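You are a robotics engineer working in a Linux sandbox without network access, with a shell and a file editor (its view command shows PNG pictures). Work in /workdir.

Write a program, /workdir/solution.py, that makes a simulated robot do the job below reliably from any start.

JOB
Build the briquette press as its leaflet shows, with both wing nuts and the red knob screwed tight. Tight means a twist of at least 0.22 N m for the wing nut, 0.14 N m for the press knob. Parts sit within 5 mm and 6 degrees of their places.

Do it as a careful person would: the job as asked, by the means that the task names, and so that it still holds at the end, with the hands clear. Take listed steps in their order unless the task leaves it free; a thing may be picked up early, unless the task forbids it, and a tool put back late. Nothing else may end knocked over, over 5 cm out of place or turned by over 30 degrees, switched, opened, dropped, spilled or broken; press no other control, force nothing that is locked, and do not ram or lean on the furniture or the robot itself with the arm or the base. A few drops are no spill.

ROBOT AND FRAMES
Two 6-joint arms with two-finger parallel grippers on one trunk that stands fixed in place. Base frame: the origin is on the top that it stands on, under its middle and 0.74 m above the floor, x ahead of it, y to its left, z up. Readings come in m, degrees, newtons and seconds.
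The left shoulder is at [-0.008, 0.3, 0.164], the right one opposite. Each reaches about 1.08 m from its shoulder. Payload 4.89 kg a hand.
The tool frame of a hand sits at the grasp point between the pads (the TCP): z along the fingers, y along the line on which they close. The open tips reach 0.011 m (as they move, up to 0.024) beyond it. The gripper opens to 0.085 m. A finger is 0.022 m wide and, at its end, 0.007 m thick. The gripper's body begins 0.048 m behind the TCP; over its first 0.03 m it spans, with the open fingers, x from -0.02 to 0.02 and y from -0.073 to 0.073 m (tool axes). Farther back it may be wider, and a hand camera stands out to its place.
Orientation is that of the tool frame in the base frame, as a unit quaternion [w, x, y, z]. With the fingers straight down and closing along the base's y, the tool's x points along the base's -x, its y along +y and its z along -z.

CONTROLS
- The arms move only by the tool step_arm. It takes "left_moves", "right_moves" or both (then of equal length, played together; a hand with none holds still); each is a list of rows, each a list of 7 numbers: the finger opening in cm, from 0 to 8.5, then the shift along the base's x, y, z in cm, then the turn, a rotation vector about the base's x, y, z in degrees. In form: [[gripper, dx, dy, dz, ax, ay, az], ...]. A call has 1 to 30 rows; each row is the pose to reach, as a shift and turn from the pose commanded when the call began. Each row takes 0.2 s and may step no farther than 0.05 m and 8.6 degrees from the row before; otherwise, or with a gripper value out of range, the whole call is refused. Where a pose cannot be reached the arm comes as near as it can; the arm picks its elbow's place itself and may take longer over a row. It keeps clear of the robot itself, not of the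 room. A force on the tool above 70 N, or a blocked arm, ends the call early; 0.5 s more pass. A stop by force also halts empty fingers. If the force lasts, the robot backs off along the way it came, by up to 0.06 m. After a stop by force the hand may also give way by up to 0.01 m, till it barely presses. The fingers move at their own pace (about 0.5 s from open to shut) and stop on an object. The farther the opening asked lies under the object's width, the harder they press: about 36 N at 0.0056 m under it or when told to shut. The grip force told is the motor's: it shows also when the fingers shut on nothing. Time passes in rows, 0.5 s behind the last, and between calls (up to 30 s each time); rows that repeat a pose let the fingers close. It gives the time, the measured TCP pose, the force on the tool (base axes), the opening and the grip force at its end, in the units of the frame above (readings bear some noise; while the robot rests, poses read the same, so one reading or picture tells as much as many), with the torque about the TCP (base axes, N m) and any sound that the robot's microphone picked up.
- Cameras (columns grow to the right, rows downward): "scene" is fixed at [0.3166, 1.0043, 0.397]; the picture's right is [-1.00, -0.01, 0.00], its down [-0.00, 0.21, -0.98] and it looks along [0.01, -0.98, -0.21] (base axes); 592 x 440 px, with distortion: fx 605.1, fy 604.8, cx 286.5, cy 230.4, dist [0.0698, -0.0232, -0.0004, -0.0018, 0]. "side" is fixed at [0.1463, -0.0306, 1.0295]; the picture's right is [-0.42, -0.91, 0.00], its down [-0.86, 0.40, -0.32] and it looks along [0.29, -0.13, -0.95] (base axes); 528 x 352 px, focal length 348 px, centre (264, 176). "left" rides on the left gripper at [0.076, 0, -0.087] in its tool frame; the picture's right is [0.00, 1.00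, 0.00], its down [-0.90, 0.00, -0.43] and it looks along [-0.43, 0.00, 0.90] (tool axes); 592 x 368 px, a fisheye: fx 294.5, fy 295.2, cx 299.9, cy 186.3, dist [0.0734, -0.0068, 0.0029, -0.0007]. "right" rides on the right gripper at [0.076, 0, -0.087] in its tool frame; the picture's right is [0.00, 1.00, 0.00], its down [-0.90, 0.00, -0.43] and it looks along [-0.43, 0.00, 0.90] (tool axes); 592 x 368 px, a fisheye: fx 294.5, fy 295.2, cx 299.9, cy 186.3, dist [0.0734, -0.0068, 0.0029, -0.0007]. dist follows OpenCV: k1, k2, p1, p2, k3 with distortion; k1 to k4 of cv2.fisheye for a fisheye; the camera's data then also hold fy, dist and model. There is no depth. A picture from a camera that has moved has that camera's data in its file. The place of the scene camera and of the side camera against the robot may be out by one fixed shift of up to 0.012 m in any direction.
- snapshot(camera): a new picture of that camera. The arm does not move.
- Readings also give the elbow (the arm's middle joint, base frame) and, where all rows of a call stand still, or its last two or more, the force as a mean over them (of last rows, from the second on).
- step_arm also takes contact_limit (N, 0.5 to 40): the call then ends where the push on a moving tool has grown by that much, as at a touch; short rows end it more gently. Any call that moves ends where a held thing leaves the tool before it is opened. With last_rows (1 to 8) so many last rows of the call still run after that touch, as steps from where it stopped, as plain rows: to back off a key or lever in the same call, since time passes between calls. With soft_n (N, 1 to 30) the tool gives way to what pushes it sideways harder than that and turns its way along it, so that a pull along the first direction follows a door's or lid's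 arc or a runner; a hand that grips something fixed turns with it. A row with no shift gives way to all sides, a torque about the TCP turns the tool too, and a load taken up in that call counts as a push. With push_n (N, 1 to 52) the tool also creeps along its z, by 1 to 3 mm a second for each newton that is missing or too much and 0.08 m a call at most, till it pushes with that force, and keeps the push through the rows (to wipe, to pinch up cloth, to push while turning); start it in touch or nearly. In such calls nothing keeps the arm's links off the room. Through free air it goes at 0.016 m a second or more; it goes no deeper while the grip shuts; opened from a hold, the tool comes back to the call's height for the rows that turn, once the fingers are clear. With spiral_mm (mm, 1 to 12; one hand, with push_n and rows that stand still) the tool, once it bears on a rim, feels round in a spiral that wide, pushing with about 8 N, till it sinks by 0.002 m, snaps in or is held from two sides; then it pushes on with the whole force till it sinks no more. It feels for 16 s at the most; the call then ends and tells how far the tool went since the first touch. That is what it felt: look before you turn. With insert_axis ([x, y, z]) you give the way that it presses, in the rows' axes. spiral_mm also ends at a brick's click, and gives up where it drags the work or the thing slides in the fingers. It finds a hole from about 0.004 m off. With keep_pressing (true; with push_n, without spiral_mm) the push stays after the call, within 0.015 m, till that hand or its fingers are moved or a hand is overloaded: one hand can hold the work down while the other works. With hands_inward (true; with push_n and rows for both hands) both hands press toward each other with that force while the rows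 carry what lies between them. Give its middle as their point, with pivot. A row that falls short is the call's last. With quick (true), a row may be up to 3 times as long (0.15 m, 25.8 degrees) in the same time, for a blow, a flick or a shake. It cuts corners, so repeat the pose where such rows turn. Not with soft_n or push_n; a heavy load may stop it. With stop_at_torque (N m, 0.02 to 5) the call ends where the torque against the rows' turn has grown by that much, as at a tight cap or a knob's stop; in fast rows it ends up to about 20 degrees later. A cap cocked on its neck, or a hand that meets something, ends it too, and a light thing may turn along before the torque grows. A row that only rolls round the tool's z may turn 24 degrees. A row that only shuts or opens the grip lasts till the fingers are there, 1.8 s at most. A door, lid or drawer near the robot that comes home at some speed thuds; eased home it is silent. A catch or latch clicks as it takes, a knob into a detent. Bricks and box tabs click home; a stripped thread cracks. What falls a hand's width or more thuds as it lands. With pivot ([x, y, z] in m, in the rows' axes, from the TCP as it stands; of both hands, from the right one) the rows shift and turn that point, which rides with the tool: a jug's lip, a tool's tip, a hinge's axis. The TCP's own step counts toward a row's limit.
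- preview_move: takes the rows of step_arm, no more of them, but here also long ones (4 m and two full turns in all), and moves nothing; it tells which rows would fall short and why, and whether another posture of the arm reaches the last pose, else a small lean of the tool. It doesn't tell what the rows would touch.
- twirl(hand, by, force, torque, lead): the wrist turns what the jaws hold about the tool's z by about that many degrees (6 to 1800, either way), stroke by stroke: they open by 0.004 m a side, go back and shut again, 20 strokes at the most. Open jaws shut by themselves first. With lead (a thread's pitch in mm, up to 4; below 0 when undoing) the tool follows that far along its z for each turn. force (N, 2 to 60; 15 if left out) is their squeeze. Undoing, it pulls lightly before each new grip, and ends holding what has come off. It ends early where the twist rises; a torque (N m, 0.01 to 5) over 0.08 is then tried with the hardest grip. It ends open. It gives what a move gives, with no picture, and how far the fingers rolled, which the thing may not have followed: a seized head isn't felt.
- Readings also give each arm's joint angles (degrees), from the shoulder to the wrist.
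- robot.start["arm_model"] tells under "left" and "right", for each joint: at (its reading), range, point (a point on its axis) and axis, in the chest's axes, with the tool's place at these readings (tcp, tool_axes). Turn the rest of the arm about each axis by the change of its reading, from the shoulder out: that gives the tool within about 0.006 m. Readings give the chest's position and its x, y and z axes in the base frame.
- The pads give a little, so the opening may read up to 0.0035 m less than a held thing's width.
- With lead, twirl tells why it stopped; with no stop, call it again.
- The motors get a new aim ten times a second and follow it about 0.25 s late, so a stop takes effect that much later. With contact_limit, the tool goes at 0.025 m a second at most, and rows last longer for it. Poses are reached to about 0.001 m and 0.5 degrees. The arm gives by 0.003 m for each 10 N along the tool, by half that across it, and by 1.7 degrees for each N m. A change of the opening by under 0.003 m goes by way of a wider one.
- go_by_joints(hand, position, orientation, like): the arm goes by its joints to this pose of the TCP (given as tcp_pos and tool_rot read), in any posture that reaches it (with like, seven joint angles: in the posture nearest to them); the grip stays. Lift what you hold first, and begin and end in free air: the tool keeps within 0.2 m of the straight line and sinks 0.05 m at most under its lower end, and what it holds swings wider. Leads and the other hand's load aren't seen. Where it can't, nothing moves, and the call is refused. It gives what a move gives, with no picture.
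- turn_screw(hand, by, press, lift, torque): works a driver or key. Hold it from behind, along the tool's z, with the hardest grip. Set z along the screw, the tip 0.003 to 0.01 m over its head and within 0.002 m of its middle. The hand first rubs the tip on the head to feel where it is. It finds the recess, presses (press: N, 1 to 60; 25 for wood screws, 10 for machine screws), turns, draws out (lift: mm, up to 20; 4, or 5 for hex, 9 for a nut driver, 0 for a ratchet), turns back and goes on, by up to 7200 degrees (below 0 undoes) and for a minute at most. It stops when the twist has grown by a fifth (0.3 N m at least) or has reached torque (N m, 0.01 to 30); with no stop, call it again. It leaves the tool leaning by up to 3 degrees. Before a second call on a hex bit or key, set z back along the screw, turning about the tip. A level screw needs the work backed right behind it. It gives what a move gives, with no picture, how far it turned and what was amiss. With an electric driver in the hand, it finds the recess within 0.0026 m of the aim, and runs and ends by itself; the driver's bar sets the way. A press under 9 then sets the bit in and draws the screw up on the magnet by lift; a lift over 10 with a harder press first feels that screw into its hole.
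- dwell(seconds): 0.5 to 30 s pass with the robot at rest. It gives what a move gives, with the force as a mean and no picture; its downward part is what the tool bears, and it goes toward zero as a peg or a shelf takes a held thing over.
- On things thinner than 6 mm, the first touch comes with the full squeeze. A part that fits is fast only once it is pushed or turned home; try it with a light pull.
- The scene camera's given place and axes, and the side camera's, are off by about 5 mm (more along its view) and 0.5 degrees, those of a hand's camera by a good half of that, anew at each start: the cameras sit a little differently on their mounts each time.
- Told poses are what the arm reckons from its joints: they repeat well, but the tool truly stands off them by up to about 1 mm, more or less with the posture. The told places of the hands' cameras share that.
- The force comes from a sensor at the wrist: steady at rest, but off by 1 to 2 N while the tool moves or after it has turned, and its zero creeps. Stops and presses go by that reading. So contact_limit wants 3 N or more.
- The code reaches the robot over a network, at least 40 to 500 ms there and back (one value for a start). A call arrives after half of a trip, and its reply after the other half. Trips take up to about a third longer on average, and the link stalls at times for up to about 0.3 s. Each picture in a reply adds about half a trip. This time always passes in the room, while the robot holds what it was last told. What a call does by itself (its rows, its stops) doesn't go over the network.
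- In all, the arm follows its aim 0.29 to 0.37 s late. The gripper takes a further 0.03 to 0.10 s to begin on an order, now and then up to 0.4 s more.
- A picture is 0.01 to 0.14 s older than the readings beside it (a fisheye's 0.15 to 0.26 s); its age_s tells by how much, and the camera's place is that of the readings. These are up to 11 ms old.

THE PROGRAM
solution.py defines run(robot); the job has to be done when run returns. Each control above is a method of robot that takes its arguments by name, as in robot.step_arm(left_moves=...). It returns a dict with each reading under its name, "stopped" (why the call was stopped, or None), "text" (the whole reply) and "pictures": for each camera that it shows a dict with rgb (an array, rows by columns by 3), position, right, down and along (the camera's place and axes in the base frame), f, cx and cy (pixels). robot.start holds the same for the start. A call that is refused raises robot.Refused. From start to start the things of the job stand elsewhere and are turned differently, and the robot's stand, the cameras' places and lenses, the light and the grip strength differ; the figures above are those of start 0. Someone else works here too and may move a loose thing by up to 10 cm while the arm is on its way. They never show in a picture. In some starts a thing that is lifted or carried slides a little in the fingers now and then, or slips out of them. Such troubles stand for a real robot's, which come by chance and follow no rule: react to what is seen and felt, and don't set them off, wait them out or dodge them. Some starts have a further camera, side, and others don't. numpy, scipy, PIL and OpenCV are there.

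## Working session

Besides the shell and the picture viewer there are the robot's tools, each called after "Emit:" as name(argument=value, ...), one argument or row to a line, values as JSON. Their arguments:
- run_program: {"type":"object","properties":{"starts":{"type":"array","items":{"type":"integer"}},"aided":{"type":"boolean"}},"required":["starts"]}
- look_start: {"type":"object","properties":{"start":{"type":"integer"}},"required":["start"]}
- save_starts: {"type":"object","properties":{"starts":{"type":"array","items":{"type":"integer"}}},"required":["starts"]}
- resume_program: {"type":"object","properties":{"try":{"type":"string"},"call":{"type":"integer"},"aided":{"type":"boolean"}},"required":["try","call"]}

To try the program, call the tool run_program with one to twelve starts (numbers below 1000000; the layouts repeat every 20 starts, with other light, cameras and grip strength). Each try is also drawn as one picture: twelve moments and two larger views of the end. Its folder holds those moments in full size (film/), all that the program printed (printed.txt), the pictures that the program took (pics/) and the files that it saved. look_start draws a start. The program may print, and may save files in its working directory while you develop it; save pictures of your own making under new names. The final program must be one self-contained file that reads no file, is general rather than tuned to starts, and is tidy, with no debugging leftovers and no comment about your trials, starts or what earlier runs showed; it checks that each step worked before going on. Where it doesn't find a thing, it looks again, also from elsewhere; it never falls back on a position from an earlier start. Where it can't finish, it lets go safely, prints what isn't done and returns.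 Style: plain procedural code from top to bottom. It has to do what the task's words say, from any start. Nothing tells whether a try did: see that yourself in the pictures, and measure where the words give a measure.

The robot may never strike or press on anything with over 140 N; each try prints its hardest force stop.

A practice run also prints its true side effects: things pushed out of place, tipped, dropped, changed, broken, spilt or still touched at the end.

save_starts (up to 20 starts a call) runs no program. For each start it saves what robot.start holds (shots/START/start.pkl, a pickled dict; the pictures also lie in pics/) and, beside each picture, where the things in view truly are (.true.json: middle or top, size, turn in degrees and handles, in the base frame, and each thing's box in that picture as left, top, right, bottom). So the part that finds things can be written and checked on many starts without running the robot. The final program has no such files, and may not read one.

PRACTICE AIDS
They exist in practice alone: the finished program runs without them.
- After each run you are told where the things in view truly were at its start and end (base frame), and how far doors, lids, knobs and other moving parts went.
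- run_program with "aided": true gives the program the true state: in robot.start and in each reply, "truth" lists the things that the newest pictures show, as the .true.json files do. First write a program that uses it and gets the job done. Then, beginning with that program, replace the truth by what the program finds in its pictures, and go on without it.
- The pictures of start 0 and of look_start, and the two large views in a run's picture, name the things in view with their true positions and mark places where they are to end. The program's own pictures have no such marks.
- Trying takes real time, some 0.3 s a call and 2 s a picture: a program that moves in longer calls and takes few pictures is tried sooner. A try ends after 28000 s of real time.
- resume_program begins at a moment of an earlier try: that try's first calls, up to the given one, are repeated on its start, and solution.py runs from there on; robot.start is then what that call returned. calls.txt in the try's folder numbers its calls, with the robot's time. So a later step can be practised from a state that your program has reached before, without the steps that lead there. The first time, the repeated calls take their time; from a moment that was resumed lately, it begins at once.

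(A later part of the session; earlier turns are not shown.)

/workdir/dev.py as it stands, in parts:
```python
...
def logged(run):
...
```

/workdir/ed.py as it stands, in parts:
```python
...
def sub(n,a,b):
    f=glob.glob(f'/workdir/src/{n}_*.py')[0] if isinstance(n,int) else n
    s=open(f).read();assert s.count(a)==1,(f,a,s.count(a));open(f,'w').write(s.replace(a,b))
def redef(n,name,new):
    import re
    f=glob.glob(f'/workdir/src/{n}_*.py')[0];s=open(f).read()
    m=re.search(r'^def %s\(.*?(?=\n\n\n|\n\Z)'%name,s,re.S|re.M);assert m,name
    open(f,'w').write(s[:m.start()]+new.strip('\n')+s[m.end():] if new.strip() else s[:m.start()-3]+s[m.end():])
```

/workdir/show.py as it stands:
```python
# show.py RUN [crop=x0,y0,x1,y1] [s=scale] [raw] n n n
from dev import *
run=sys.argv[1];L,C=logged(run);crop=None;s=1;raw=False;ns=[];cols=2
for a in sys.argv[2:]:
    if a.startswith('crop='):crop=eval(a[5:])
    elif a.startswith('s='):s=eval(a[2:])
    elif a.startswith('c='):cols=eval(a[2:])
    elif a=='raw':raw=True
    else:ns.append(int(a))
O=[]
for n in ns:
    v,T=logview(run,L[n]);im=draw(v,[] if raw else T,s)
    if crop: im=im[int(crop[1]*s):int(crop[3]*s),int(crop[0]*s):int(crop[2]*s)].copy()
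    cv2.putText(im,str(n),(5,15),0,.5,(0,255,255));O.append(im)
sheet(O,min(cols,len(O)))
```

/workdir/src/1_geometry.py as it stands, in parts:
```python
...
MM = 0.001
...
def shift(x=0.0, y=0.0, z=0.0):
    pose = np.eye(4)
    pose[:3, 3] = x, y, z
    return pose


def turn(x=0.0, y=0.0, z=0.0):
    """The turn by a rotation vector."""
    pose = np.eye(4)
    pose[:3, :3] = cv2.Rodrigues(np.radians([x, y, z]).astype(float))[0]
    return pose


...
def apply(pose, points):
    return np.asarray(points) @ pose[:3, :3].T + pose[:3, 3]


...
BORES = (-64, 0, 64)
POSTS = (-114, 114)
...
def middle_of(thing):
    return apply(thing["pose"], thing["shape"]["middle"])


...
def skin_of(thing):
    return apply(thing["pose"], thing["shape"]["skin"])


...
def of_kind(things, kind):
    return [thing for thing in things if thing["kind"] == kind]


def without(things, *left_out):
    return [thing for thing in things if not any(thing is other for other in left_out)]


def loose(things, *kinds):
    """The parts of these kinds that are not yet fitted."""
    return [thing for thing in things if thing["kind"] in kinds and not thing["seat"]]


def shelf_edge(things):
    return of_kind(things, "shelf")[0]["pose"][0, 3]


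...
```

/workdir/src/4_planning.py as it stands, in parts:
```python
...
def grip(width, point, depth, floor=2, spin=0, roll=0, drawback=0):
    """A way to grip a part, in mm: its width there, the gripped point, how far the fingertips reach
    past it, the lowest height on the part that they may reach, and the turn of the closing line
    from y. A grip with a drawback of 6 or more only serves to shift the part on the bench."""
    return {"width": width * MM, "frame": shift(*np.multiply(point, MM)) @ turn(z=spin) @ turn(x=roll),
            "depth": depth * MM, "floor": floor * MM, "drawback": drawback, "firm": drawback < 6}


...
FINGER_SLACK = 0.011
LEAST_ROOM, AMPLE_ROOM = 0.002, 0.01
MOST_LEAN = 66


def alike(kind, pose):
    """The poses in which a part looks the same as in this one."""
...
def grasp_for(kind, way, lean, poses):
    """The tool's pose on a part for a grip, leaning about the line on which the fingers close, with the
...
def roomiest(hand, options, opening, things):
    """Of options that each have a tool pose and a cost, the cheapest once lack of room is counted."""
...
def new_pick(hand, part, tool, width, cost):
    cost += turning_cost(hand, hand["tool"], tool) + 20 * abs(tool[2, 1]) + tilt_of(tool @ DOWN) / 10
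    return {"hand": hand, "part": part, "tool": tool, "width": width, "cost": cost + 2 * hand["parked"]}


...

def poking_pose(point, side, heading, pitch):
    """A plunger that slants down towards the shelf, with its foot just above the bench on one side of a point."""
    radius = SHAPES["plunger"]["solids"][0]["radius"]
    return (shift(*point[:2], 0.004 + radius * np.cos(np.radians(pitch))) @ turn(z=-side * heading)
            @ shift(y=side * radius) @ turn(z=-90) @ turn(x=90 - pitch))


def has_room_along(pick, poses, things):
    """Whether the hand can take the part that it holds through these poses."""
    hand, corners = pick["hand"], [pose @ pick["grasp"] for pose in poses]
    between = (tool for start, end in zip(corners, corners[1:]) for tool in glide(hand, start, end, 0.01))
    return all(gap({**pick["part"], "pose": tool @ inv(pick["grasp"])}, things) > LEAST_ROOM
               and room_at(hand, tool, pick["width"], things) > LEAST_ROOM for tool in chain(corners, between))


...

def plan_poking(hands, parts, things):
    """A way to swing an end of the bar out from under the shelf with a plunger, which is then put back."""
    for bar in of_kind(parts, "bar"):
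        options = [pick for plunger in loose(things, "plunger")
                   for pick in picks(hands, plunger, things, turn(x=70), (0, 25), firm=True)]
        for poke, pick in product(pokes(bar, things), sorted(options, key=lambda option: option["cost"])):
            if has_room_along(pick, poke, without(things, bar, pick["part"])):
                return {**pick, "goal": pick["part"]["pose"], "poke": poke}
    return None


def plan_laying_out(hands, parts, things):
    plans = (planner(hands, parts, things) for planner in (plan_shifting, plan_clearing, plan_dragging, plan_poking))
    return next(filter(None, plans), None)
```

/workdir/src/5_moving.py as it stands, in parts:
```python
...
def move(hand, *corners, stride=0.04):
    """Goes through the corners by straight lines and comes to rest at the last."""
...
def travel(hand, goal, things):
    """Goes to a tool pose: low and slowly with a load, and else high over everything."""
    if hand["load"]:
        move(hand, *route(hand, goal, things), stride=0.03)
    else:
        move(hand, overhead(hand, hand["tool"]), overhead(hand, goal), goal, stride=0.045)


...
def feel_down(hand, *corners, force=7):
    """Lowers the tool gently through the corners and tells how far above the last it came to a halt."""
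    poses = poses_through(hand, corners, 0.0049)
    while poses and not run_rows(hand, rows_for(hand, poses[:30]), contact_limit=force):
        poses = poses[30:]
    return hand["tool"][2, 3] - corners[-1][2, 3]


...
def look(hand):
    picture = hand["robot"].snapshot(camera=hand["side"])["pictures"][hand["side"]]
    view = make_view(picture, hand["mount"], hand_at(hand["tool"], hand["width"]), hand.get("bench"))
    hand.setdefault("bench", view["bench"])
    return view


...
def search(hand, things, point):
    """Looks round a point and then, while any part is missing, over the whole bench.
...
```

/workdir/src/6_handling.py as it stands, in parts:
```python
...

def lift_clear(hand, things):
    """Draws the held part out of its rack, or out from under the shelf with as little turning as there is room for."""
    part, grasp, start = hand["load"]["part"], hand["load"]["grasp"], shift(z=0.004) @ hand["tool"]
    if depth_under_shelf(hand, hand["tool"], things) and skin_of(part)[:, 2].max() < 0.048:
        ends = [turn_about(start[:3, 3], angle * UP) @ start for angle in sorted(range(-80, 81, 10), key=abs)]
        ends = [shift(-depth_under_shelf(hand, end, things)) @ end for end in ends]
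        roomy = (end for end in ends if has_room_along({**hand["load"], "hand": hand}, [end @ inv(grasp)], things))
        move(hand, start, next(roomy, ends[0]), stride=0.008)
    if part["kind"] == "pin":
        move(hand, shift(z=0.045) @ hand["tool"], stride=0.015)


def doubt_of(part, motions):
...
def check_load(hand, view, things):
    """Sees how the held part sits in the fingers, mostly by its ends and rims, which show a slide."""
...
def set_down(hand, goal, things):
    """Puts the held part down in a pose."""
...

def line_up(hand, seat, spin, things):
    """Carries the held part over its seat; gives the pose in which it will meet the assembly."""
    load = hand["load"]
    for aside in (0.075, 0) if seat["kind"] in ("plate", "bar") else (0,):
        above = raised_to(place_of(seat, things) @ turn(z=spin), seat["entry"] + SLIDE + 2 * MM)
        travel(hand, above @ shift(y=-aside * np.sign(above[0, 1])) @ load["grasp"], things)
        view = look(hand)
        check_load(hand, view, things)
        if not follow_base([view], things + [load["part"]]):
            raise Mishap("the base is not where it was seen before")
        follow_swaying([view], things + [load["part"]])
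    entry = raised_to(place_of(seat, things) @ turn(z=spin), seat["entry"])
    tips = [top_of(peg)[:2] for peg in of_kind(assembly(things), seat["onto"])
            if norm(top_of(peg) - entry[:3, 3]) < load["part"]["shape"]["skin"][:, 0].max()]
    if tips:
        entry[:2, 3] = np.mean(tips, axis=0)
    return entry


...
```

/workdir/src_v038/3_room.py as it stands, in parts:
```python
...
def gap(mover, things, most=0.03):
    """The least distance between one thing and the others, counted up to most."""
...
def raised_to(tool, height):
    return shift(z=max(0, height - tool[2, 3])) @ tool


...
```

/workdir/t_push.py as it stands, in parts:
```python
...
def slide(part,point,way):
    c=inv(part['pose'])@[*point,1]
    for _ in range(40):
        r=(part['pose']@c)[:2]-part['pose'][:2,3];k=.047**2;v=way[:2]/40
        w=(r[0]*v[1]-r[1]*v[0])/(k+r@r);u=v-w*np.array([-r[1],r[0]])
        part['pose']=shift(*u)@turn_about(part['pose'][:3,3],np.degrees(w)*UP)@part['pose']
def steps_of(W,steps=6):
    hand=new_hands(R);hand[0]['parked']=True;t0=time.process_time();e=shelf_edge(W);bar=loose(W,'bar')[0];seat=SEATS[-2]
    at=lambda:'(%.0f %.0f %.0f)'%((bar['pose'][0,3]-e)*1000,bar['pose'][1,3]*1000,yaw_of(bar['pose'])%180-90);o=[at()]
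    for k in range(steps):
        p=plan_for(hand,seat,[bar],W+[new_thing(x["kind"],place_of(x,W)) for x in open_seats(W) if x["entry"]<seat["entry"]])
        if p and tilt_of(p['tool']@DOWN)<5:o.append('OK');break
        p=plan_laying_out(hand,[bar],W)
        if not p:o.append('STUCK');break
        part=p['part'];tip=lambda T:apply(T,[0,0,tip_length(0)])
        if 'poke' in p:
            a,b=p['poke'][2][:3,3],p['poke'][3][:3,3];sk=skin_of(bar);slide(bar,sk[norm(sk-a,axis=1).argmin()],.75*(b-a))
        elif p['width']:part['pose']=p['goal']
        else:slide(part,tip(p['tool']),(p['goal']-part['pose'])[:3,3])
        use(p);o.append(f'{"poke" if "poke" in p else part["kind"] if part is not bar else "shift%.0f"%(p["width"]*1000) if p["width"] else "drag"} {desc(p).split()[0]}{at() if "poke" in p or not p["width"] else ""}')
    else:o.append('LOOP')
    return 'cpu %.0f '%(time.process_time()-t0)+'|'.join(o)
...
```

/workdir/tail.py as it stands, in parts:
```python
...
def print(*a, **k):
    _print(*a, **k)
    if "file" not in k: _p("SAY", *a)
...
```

```bash
cd /workdir; python -c "
from dev import *
L,C=logged('039_start2017')
for n,k,kw,r in C:
    if n in (25,26,27,28,87,88,89,90):
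        T={t['name']:t for t in r['truth'] if t['name']=='press bar' or t.get('tilt',0)>5}
        print(n,np.array(r['right_tcp_pos'])*1000,r['right_force'],[(a[-3:],np.array(t['centre'])*1000,t.get('yaw'),t.get('turn'),t.get('tilt')) for a,t in T.items()])
print([ (n,[ (t['centre'],t.get('yaw',t.get('turn'))) for t in L[n]['truth'] if t['name']=='press bar']) for n in (15,77,103)], L[15]['truth'][0].keys())
"; python show.py 039_start2017 raw 11 24 73 101
```

```text
25 [ 454.  -307.5  157. ] [3.6, -0.9, 0.9] [('ger', array([ 476., -302.,  130.]), 17.0, None, 53), ('bar', array([ 574., -178.,   16.]), -90.0, None, 0)]
26 [ 491.7 -298.    65.3] [-1.2, -0.4, -0.6] [('ger', array([ 518., -291.,   44.]), 18.0, None, 64), ('bar', array([ 574., -173.,   16.]), -91.0, None, 0)]
27 [ 454.1 -198.4   78.4] [0.5, -0.1, -0.7] [('ger', array([ 477., -192.,   52.]), 17.0, None, 53), ('bar', array([ 579., -124.,   16.]), -106.0, None, 0)]
28 [ 454.  -198.1  157.5] [0.8, 0.2, -0.9] [('ger', array([ 476., -192.,  131.]), 16.0, None, 53), ('bar', array([ 579., -124.,   16.]), -106.0, None, 0)]
87 [ 452.4 -241.9  167.4] [5.0, -1.3, 0.9] [('ger', array([ 469., -237.,  137.]), -141.0, None, 40), ('bar', array([ 579., -124.,   16.]), -106.0, None, 0)]
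88 [ 473.4 -225.3   67.3] [-1.9, -0.4, -1.1] [('ger', array([ 499., -219.,   44.]), -131.0, None, 59), ('bar', array([ 582., -111.,   16.]), -110.0, None, 0)]
89 [ 453.1 -133.    86.8] [1.9, 0.0, -0.2] [('ger', array([ 470., -128.,   56.]), -141.0, None, 41), ('bar', array([590., -84.,  16.]), -121.0, None, 0)]
90 [ 452.5 -132.9  167.4] [1.4, 0.5, -1.2] [('ger', array([ 469., -128.,  137.]), -141.0, None, 40), ('bar', array([590., -84.,  16.]), -121.0, None, 0)]
[(15, [([0.574, -0.178, 0.016], -90.0)]), (77, [([0.579, -0.124, 0.016], -106.0)]), (103, [([0.59, -0.084, 0.016], -121.0)])] dict_keys(['name', 'centre', 'size', 'yaw', 'tilt', 'foot_top_z'])
```

View /workdir/v/a.png

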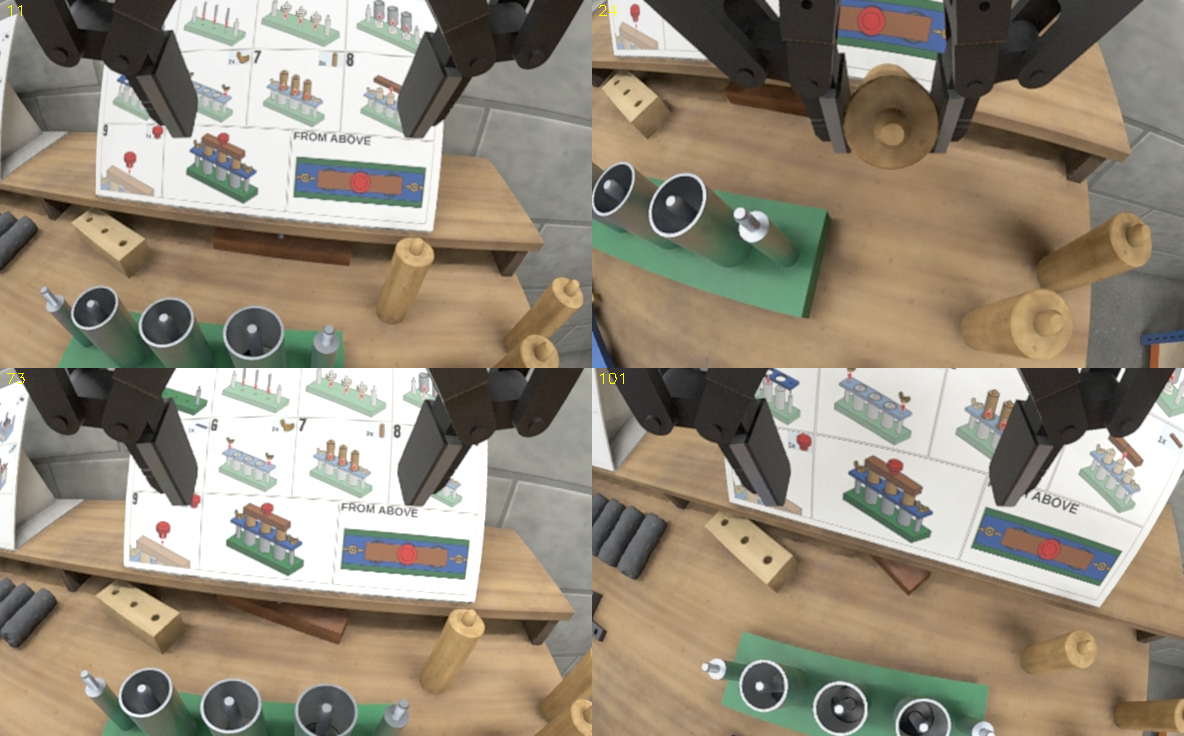

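```bash
cd /workdir; cp src_v038/6_handling.py src/6_handling.py; cp src_v038/7_job.py src/7_job.py; python - <<'E'
from ed import *
redef(4,'poking_pose','')
redef(4,'pokes','''
def hooking_ways(bar, things):
    """Poses that take the plate, held by one end, down before the shelf, swing its farthest wide
    hole in over the bar's stud, lower it there, draw the bar out and lift the plate off again."""
    stud, others, hole = bar["pose"][:2, 3], without(things, bar), shift(-BORES[2] * MM)
    for along, back, side in product(sorted(np.arange(-4, 5) * 0.025, key=abs), (0.056, 0.048, 0.04), (1, -1)):
        way = np.array([shelf_edge(things) - back - stud[0], along])
        gaps = [gap({**bar, "pose": shift(*share * way) @ bar["pose"]}, others, LEAST_ROOM)
                for share in np.linspace(0, 1 - HOOK_PLAY / max(norm(way), HOOK_PLAY), 6)]
        swing = np.degrees(np.arcsin(np.clip(-way[0] / ((BORES[2] - POSTS[0]) * MM), 0, 1)))
        outside = shift(*stud + way) @ turn(z=side * 90) @ hole
        inside = shift(*stud) @ turn(z=side * (90 - swing)) @ hole
        if min(gaps) == gaps[0] and way[0] < -2 * HOOK_PLAY:
            yield [shift(z=height) @ pose for height, pose in ((0.1, outside), (0.038, outside), (0.038, inside),
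                                                               (0.024, inside), (0.024, outside), (0.1, outside))]
''')
redef(4,'plan_poking','''
def plan_hooking(hands, parts, things):
    """A way to fetch the bar from under the shelf with the plate, which is then put back."""
    for bar, plate in product(of_kind(parts, "bar"), loose(things, "plate")):
        holds = []
        for hand, spin in product(hands, (0, 180)):
            grasp = grasp_for("plate", grip(58, (POSTS[0], 0, 5), 11, -8, spin), 0, [plate["pose"]])
            options = [{**new_pick(hand, plate, pose @ grasp, 0.058, spin / 180), "grasp": grasp, "goal": pose}
                       for pose in alike("plate", plate["pose"])[:2] if grasp is not None]
            holds.append(roomiest(hand, options, 0.058 + FINGER_SLACK, without(things, plate)))
        holds = sorted(filter(None, holds), key=lambda hold: hold["cost"])
        for poses, hold in product(hooking_ways(bar, things), holds):
            if has_room_along(hold, poses, without(things, bar, plate)):
                return {**hold, "hooking": poses}
    return None
''')
sub(4,'plan_dragging, plan_poking)','plan_hooking, plan_dragging)')
sub(4,'MOST_LEAN = 66\n','''MOST_LEAN = 66
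# How far the bar's stud can move from the middle of one of the plate's wide holes.
HOOK_PLAY = 0.018
''')
sub(6,'''def line_up(''','''def hook(hand, poses, things):
    """Takes the held plate gently through the poses of a hooking; where it meets something, draws it out early."""
    load = hand["load"]
    travel(hand, poses[0] @ load["grasp"], things)
    check_load(hand, look(hand), things)
    feel_down(hand, poses[0] @ load["grasp"], poses[1] @ load["grasp"])
    check_load(hand, look(hand), things)
    *stroke, risen = [pose @ load["grasp"] for pose in poses[1:]]
    feel_down(hand, *stroke)
    move(hand, raised_to(stroke[-1], hand["tool"][2, 3]), risen, stride=0.01)


def line_up(''')
sub(7,'''        lift_clear(hand, things)
        set_down(hand, plan["goal"], things)
    if gripped and stood:
        things.append(part)
    else:
        search(hands[1], things, middle_of(part))
''','''        lift_clear(hand, things)
        if "hooking" in plan:
            things[:] = without(things, *parts)
            hook(hand, plan["hooking"], things)
        set_down(hand, plan["goal"], things)
    if gripped and stood:
        things.append(part)
    else:
        search(hands[1], things, middle_of(part))
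    if "hooking" in plan:
        search(hands[1], things, plan["hooking"][-1][:3, 3])
''')
E
python - <<'E'
from ed import *
sub('t_push.py','''        if 'poke' in p:
            a,b=p['poke'][2][:3,3],p['poke'][3][:3,3];sk=skin_of(bar);slide(bar,sk[norm(sk-a,axis=1).argmin()],.75*(b-a))
''','''        if 'hooking' in p:
            w=apply(p['hooking'][4],[.064,0,0])[:2]-bar['pose'][:2,3];bar['pose']=shift(*w*(1-.018/norm(w)))@bar['pose']
''')
s=open('t_push.py').read().replace('"poke"','"hooking"');open('t_push.py','w').write(s)
E
(timeout 570 python t_push.py 'range(0,10)' > v/p0.txt 2>&1 &  timeout 570 python t_push.py '[12,*range(14,24)]' > v/p1.txt 2>&1; wait); cat v/p0.txt v/p1.txt
```

```text
0 cpu 6 (39 -42 -10)|STUCK
1 cpu 4 (72 -128 -5)|STUCK
2 cpu 12 (16 -223 11)|STUCK
3 cpu 23 (16 -104 -19)|drag R0/0(-51 -190 -28)|shift8 R10/10|OK
4 cpu 6 (27 -43 -3)|STUCK
5 cpu 24 (8 -154 15)|drag R0/0(-52 -106 29)|shift8 R10/10|OK
6 cpu 6 (46 -151 3)|STUCK
7 cpu 4 (58 -53 9)|STUCK
8 cpu 4 (56 -250 -4)|STUCK
9 cpu 4 (36 -118 -8)|STUCK
12 cpu 5 (35 -294 14)|STUCK
14 cpu 29 (4 -69 7)|drag R40/40(-13 -92 -1)|shift8 R30/30|OK
15 cpu 5 (34 -86 -1)|STUCK
16 cpu 6 (57 -158 2)|STUCK
17 cpu 6 (29 -125 -1)|STUCK
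18 cpu 8 (37 -182 -14)|STUCK
19 cpu 4 (46 -130 9)|STUCK
20 cpu 4 (37 -118 -10)|STUCK
21 cpu 4 (27 -68 -5)|STUCK
22 cpu 7 (25 -203 11)|STUCK
23 cpu 5 (37 -122 -19)|STUCK
```

```bash
cd /workdir && ls && wc -l src/*.py && cat build.sh && diff -r src_v038 src | head -500
```

```text
a.py
ba.py
build.sh
calls.py
cam.py
col.py
crop.py
dev.py
ed.py
exp.py
exp_fall.py
exp_nut.py
inject.py
layouts.py
lib0.py
meas.pkl
meas.py
mkresume.py
mkworld.py
pics
pics.py
raw.py
res.py
runs
sheet.py
shots
show.py
solution.py
src
src_v019
src_v022
src_v023
src_v027
src_v029
src_v038
start0
t_aug.py
t_bar.py
t_bar2.py
t_body.py
t_cast.py
t_close.py
t_crop.py
t_disc.py
t_drop.py
t_end.py
t_ends.py
t_ext.py
t_fall.py
t_fallpic.py
t_flip.py
t_flip2.py
t_flip3.py
t_gap.py
t_lasts.py
t_ld2.py
t_load.py
t_low.py
t_mem.py
t_moved.py
t_noise.py
t_nut.py
t_pin.py
t_pin2.py
t_pinpic.py
t_pipe.py
t_plan.py
t_push.py
t_push2.py
t_rays.py
t_rays2.py
t_reach.py
t_replay.py
t_shelf.py
t_shelf2.py
t_show.py
t_stat.py
t_survey.py
t_sv.py
t_synth.py
t_tumble.py
t_tw.py
t_under.py
t_why.py
t_wing.py
tail.py
v
z2.py
zoom.py
  293 src/1_geometry.py
  487 src/2_seeing.py
  137 src/3_room.py
  302 src/4_planning.py
  332 src/5_moving.py
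  256 src/6_handling.py
  164 src/7_job.py
 1971 total
#!/bin/sh
cd /workdir; cat src/[1-8]_*.py > solution.py; [ "$1" = final ] || cat tail.py $1 >> solution.py; python -c "import ast;ast.parse(open('solution.py').read())"
diff -r src_v038/1_geometry.py src/1_geometry.py
8c8
< from itertools import islice, product
---
> from itertools import chain, islice, product
205a206
> SHELF_UNDERSIDE = SHAPES["shelf"]["skin"][:, 2].min()
diff -r src_v038/2_seeing.py src/2_seeing.py
392a393,397
> def behind_shelf(view, points):
>     eye, points = view["camera"][:3, 3] - view["lip"], points - view["lip"]
>     return (points[..., 2] < 0) & (points[..., 0] * eye[2] > points[..., 2] * eye[0])
> 
> 
394,395c399,400
<     """For each view, its stray colour at these points."""
<     return np.array([sample(view["stray"], project(view, points)) for view in views])
---
>     """For each view, its stray colour at these points; none where the shelf hides them."""
>     return np.array([sample(view["stray"], project(view, points)) * ~behind_shelf(view, points) for view in views])
449a455,463
> def right_way_round(part, views):
>     """The outline of a lying plunger hardly tells its ends apart; the colour of its peg does."""
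>     if part["kind"] != "plunger" or abs(part["pose"][2, 2]) > 0.8:
>         return part
>     peg = np.linspace(0.104 * UP, 0.109 * UP, 4)[None]
>     poses = [part["pose"] @ turn_about(0.05 * UP, [flip, 0, 0]) for flip in (0, 180)]
>     return {**part, "pose": max(poses, key=lambda pose: support(views, apply(pose, peg)).sum())}
> 
> 
453c467,468
<     views = [{**view, "stray": stray_colour(view, form["colour"], things)} for view in views]
---
>     lip = [shelf_edge(things), 0, SHELF_UNDERSIDE]
>     views = [{**view, "lip": lip, "stray": stray_colour(view, form["colour"], things)} for view in views]
472c487
<     return finalists and [likeliest(finalists)]
---
>     return finalists and [right_way_round(likeliest(finalists), views)]
diff -r src_v038/4_planning.py src/4_planning.py
39a40,41
> # How far the bar's stud can move from the middle of one of the plate's wide holes.
> HOOK_PLAY = 0.018
229a232,240
> def presses_on(hand, part, things):
>     """The ways in which the shut fingertips have room to press on top of a part."""
>     tools = [turn(z=yaw) @ turn(y=lean) @ shift(-PAD_HALF_WIDTH * np.sign(lean), 0, tip_length(0)) @ DOWN
>              for yaw, lean in product(range(0, 360, 30), (0, 20, -20, 40, -40))]
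>     return [new_pick(hand, part, shift(*crest) @ tool, 0, 200 * norm((crest - middle_of(part))[:2]))
>             for crest, tool in product(crests_of(part), tools)
>             if crest[0] < shelf_edge(things) and room_at(hand, shift(*crest) @ tool, 0, things) > LEAST_ROOM]
> 
> 
232,246c243,296
<     presses = [turn(z=yaw) @ turn(y=lean) @ shift(-PAD_HALF_WIDTH * np.sign(lean), 0, tip_length(0)) @ DOWN
<                for yaw, lean in product(range(0, 360, 30), (0, 20, -20, 40, -40))]
<     for part, way in ((part, way) for part in parts for way in ways_out(part, things)[:6]):
<         swept = [{**thing, "pose": shift(*-share * way) @ thing["pose"]}
<                  for thing in without(things, part) for share in np.linspace(0, 1, 4)]
<         plans = []
<         for hand in hands:
<             options = [new_pick(hand, part, shift(*crest) @ press, 0, 200 * norm((crest - middle_of(part))[:2]))
<                        for crest, press in product(crests_of(part), presses)
<                        if posture(hand, shift(*crest + way) @ press)["reaches"]
<                        and not ruled_out(hand, shift(*crest + way) @ press)]
<             plans.append(roomiest(hand, options, 0, swept))
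<         plan = cheapest(plans)
<         if plan:
<             return {**plan, "grasp": inv(part["pose"]) @ plan["tool"], "goal": shift(*way) @ part["pose"]}
---
>     for part in parts:
>         others = without(things, part)
>         presses = [presses_on(hand, part, others) for hand in hands]
>         for way in ways_out(part, things)[:6]:
>             swept = [{**thing, "pose": shift(*-share * way) @ thing["pose"]}
>                      for thing in others for share in np.linspace(0, 1, 4)]
>             plans = []
>             for hand, options in zip(hands, presses):
>                 options = [option for option in options if posture(hand, shift(*way) @ option["tool"])["reaches"]
>                            and not ruled_out(hand, shift(*way) @ option["tool"])]
>                 plans.append(roomiest(hand, options, 0, swept))
>             plan = cheapest(plans)
>             if plan:
>                 return {**plan, "grasp": inv(part["pose"]) @ plan["tool"], "goal": shift(*way) @ part["pose"]}
>     return None
> 
> 
> def has_room_along(pick, poses, things):
>     """Whether the hand can take the part that it holds through these poses."""
>     hand, corners = pick["hand"], [pose @ pick["grasp"] for pose in poses]
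>     between = (tool for start, end in zip(corners, corners[1:]) for tool in glide(hand, start, end, 0.01))
>     return all(gap({**pick["part"], "pose": tool @ inv(pick["grasp"])}, things) > LEAST_ROOM
>                and room_at(hand, tool, pick["width"], things) > LEAST_ROOM for tool in chain(corners, between))
> 
> 
> def hooking_ways(bar, things):
>     """Poses that take the plate, held by one end, down before the shelf, swing its farthest wide
>     hole in over the bar's stud, lower it there, draw the bar out and lift the plate off again."""
>     stud, others, hole = bar["pose"][:2, 3], without(things, bar), shift(-BORES[2] * MM)
>     for along, back, side in product(sorted(np.arange(-4, 5) * 0.025, key=abs), (0.056, 0.048, 0.04), (1, -1)):
>         way = np.array([shelf_edge(things) - back - stud[0], along])
>         gaps = [gap({**bar, "pose": shift(*share * way) @ bar["pose"]}, others, LEAST_ROOM)
>                 for share in np.linspace(0, 1 - HOOK_PLAY / max(norm(way), HOOK_PLAY), 6)]
>         swing = np.degrees(np.arcsin(np.clip(-way[0] / ((BORES[2] - POSTS[0]) * MM), 0, 1)))
>         outside = shift(*stud + way) @ turn(z=side * 90) @ hole
>         inside = shift(*stud) @ turn(z=side * (90 - swing)) @ hole
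>         if min(gaps) == gaps[0] and way[0] < -2 * HOOK_PLAY:
>             yield [shift(z=height) @ pose for height, pose in ((0.1, outside), (0.038, outside), (0.038, inside),
>                                                                (0.024, inside), (0.024, outside), (0.1, outside))]
> 
> 
> def plan_hooking(hands, parts, things):
>     """A way to fetch the bar from under the shelf with the plate, which is then put back."""
>     for bar, plate in product(of_kind(parts, "bar"), loose(things, "plate")):
>         holds = []
>         for hand, spin in product(hands, (0, 180)):
>             grasp = grasp_for("plate", grip(58, (POSTS[0], 0, 5), 11, -8, spin), 0, [plate["pose"]])
>             options = [{**new_pick(hand, plate, pose @ grasp, 0.058, spin / 180), "grasp": grasp, "goal": pose}
>                        for pose in alike("plate", plate["pose"])[:2] if grasp is not None]
>             holds.append(roomiest(hand, options, 0.058 + FINGER_SLACK, without(things, plate)))
>         holds = sorted(filter(None, holds), key=lambda hold: hold["cost"])
>         for poses, hold in product(hooking_ways(bar, things), holds):
>             if has_room_along(hold, poses, without(things, bar, plate)):
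>                 return {**hold, "hooking": poses}
251c301
<     plans = (planner(hands, parts, things) for planner in (plan_shifting, plan_clearing, plan_dragging))
---
>     plans = (planner(hands, parts, things) for planner in (plan_shifting, plan_clearing, plan_hooking, plan_dragging))
diff -r src_v038/5_moving.py src/5_moving.py
170a171,178
> def close_outlooks(hand, point, things):
>     """Outlooks on a point from four sides or, if it is under the shelf, at a slant from before it."""
>     if point[0] < shelf_edge(things):
>         return outlooks_over(hand, point, (140, 50, -50, -140))
>     places = np.clip(point[1], -0.2, -0.05) + np.linspace(-0.14, 0.14, 4)
>     return [(0.42, y, 0.25, np.clip(200 * (point[1] - y), -30, 30), -30) for y in places]
> 
> 
321c329
<             closer = look_from(hand, outlooks_over(hand, middle_of(part), (140, 50, -50, -140)), things)
---
>             closer = look_from(hand, close_outlooks(hand, middle_of(part), things), things)
diff -r src_v038/6_handling.py src/6_handling.py
125a126,137
> def hook(hand, poses, things):
>     """Takes the held plate gently through the poses of a hooking; where it meets something, draws it out early."""
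>     load = hand["load"]
>     travel(hand, poses[0] @ load["grasp"], things)
>     check_load(hand, look(hand), things)
>     feel_down(hand, poses[0] @ load["grasp"], poses[1] @ load["grasp"])
>     check_load(hand, look(hand), things)
>     *stroke, risen = [pose @ load["grasp"] for pose in poses[1:]]
>     feel_down(hand, *stroke)
>     move(hand, raised_to(stroke[-1], hand["tool"][2, 3]), risen, stride=0.01)
> 
> 
diff -r src_v038/7_job.py src/7_job.py
46a47,49
>         if "hooking" in plan:
>             things[:] = without(things, *parts)
>             hook(hand, plan["hooking"], things)
51a55,56
>     if "hooking" in plan:
>         search(hands[1], things, plan["hooking"][-1][:3, 3])
```

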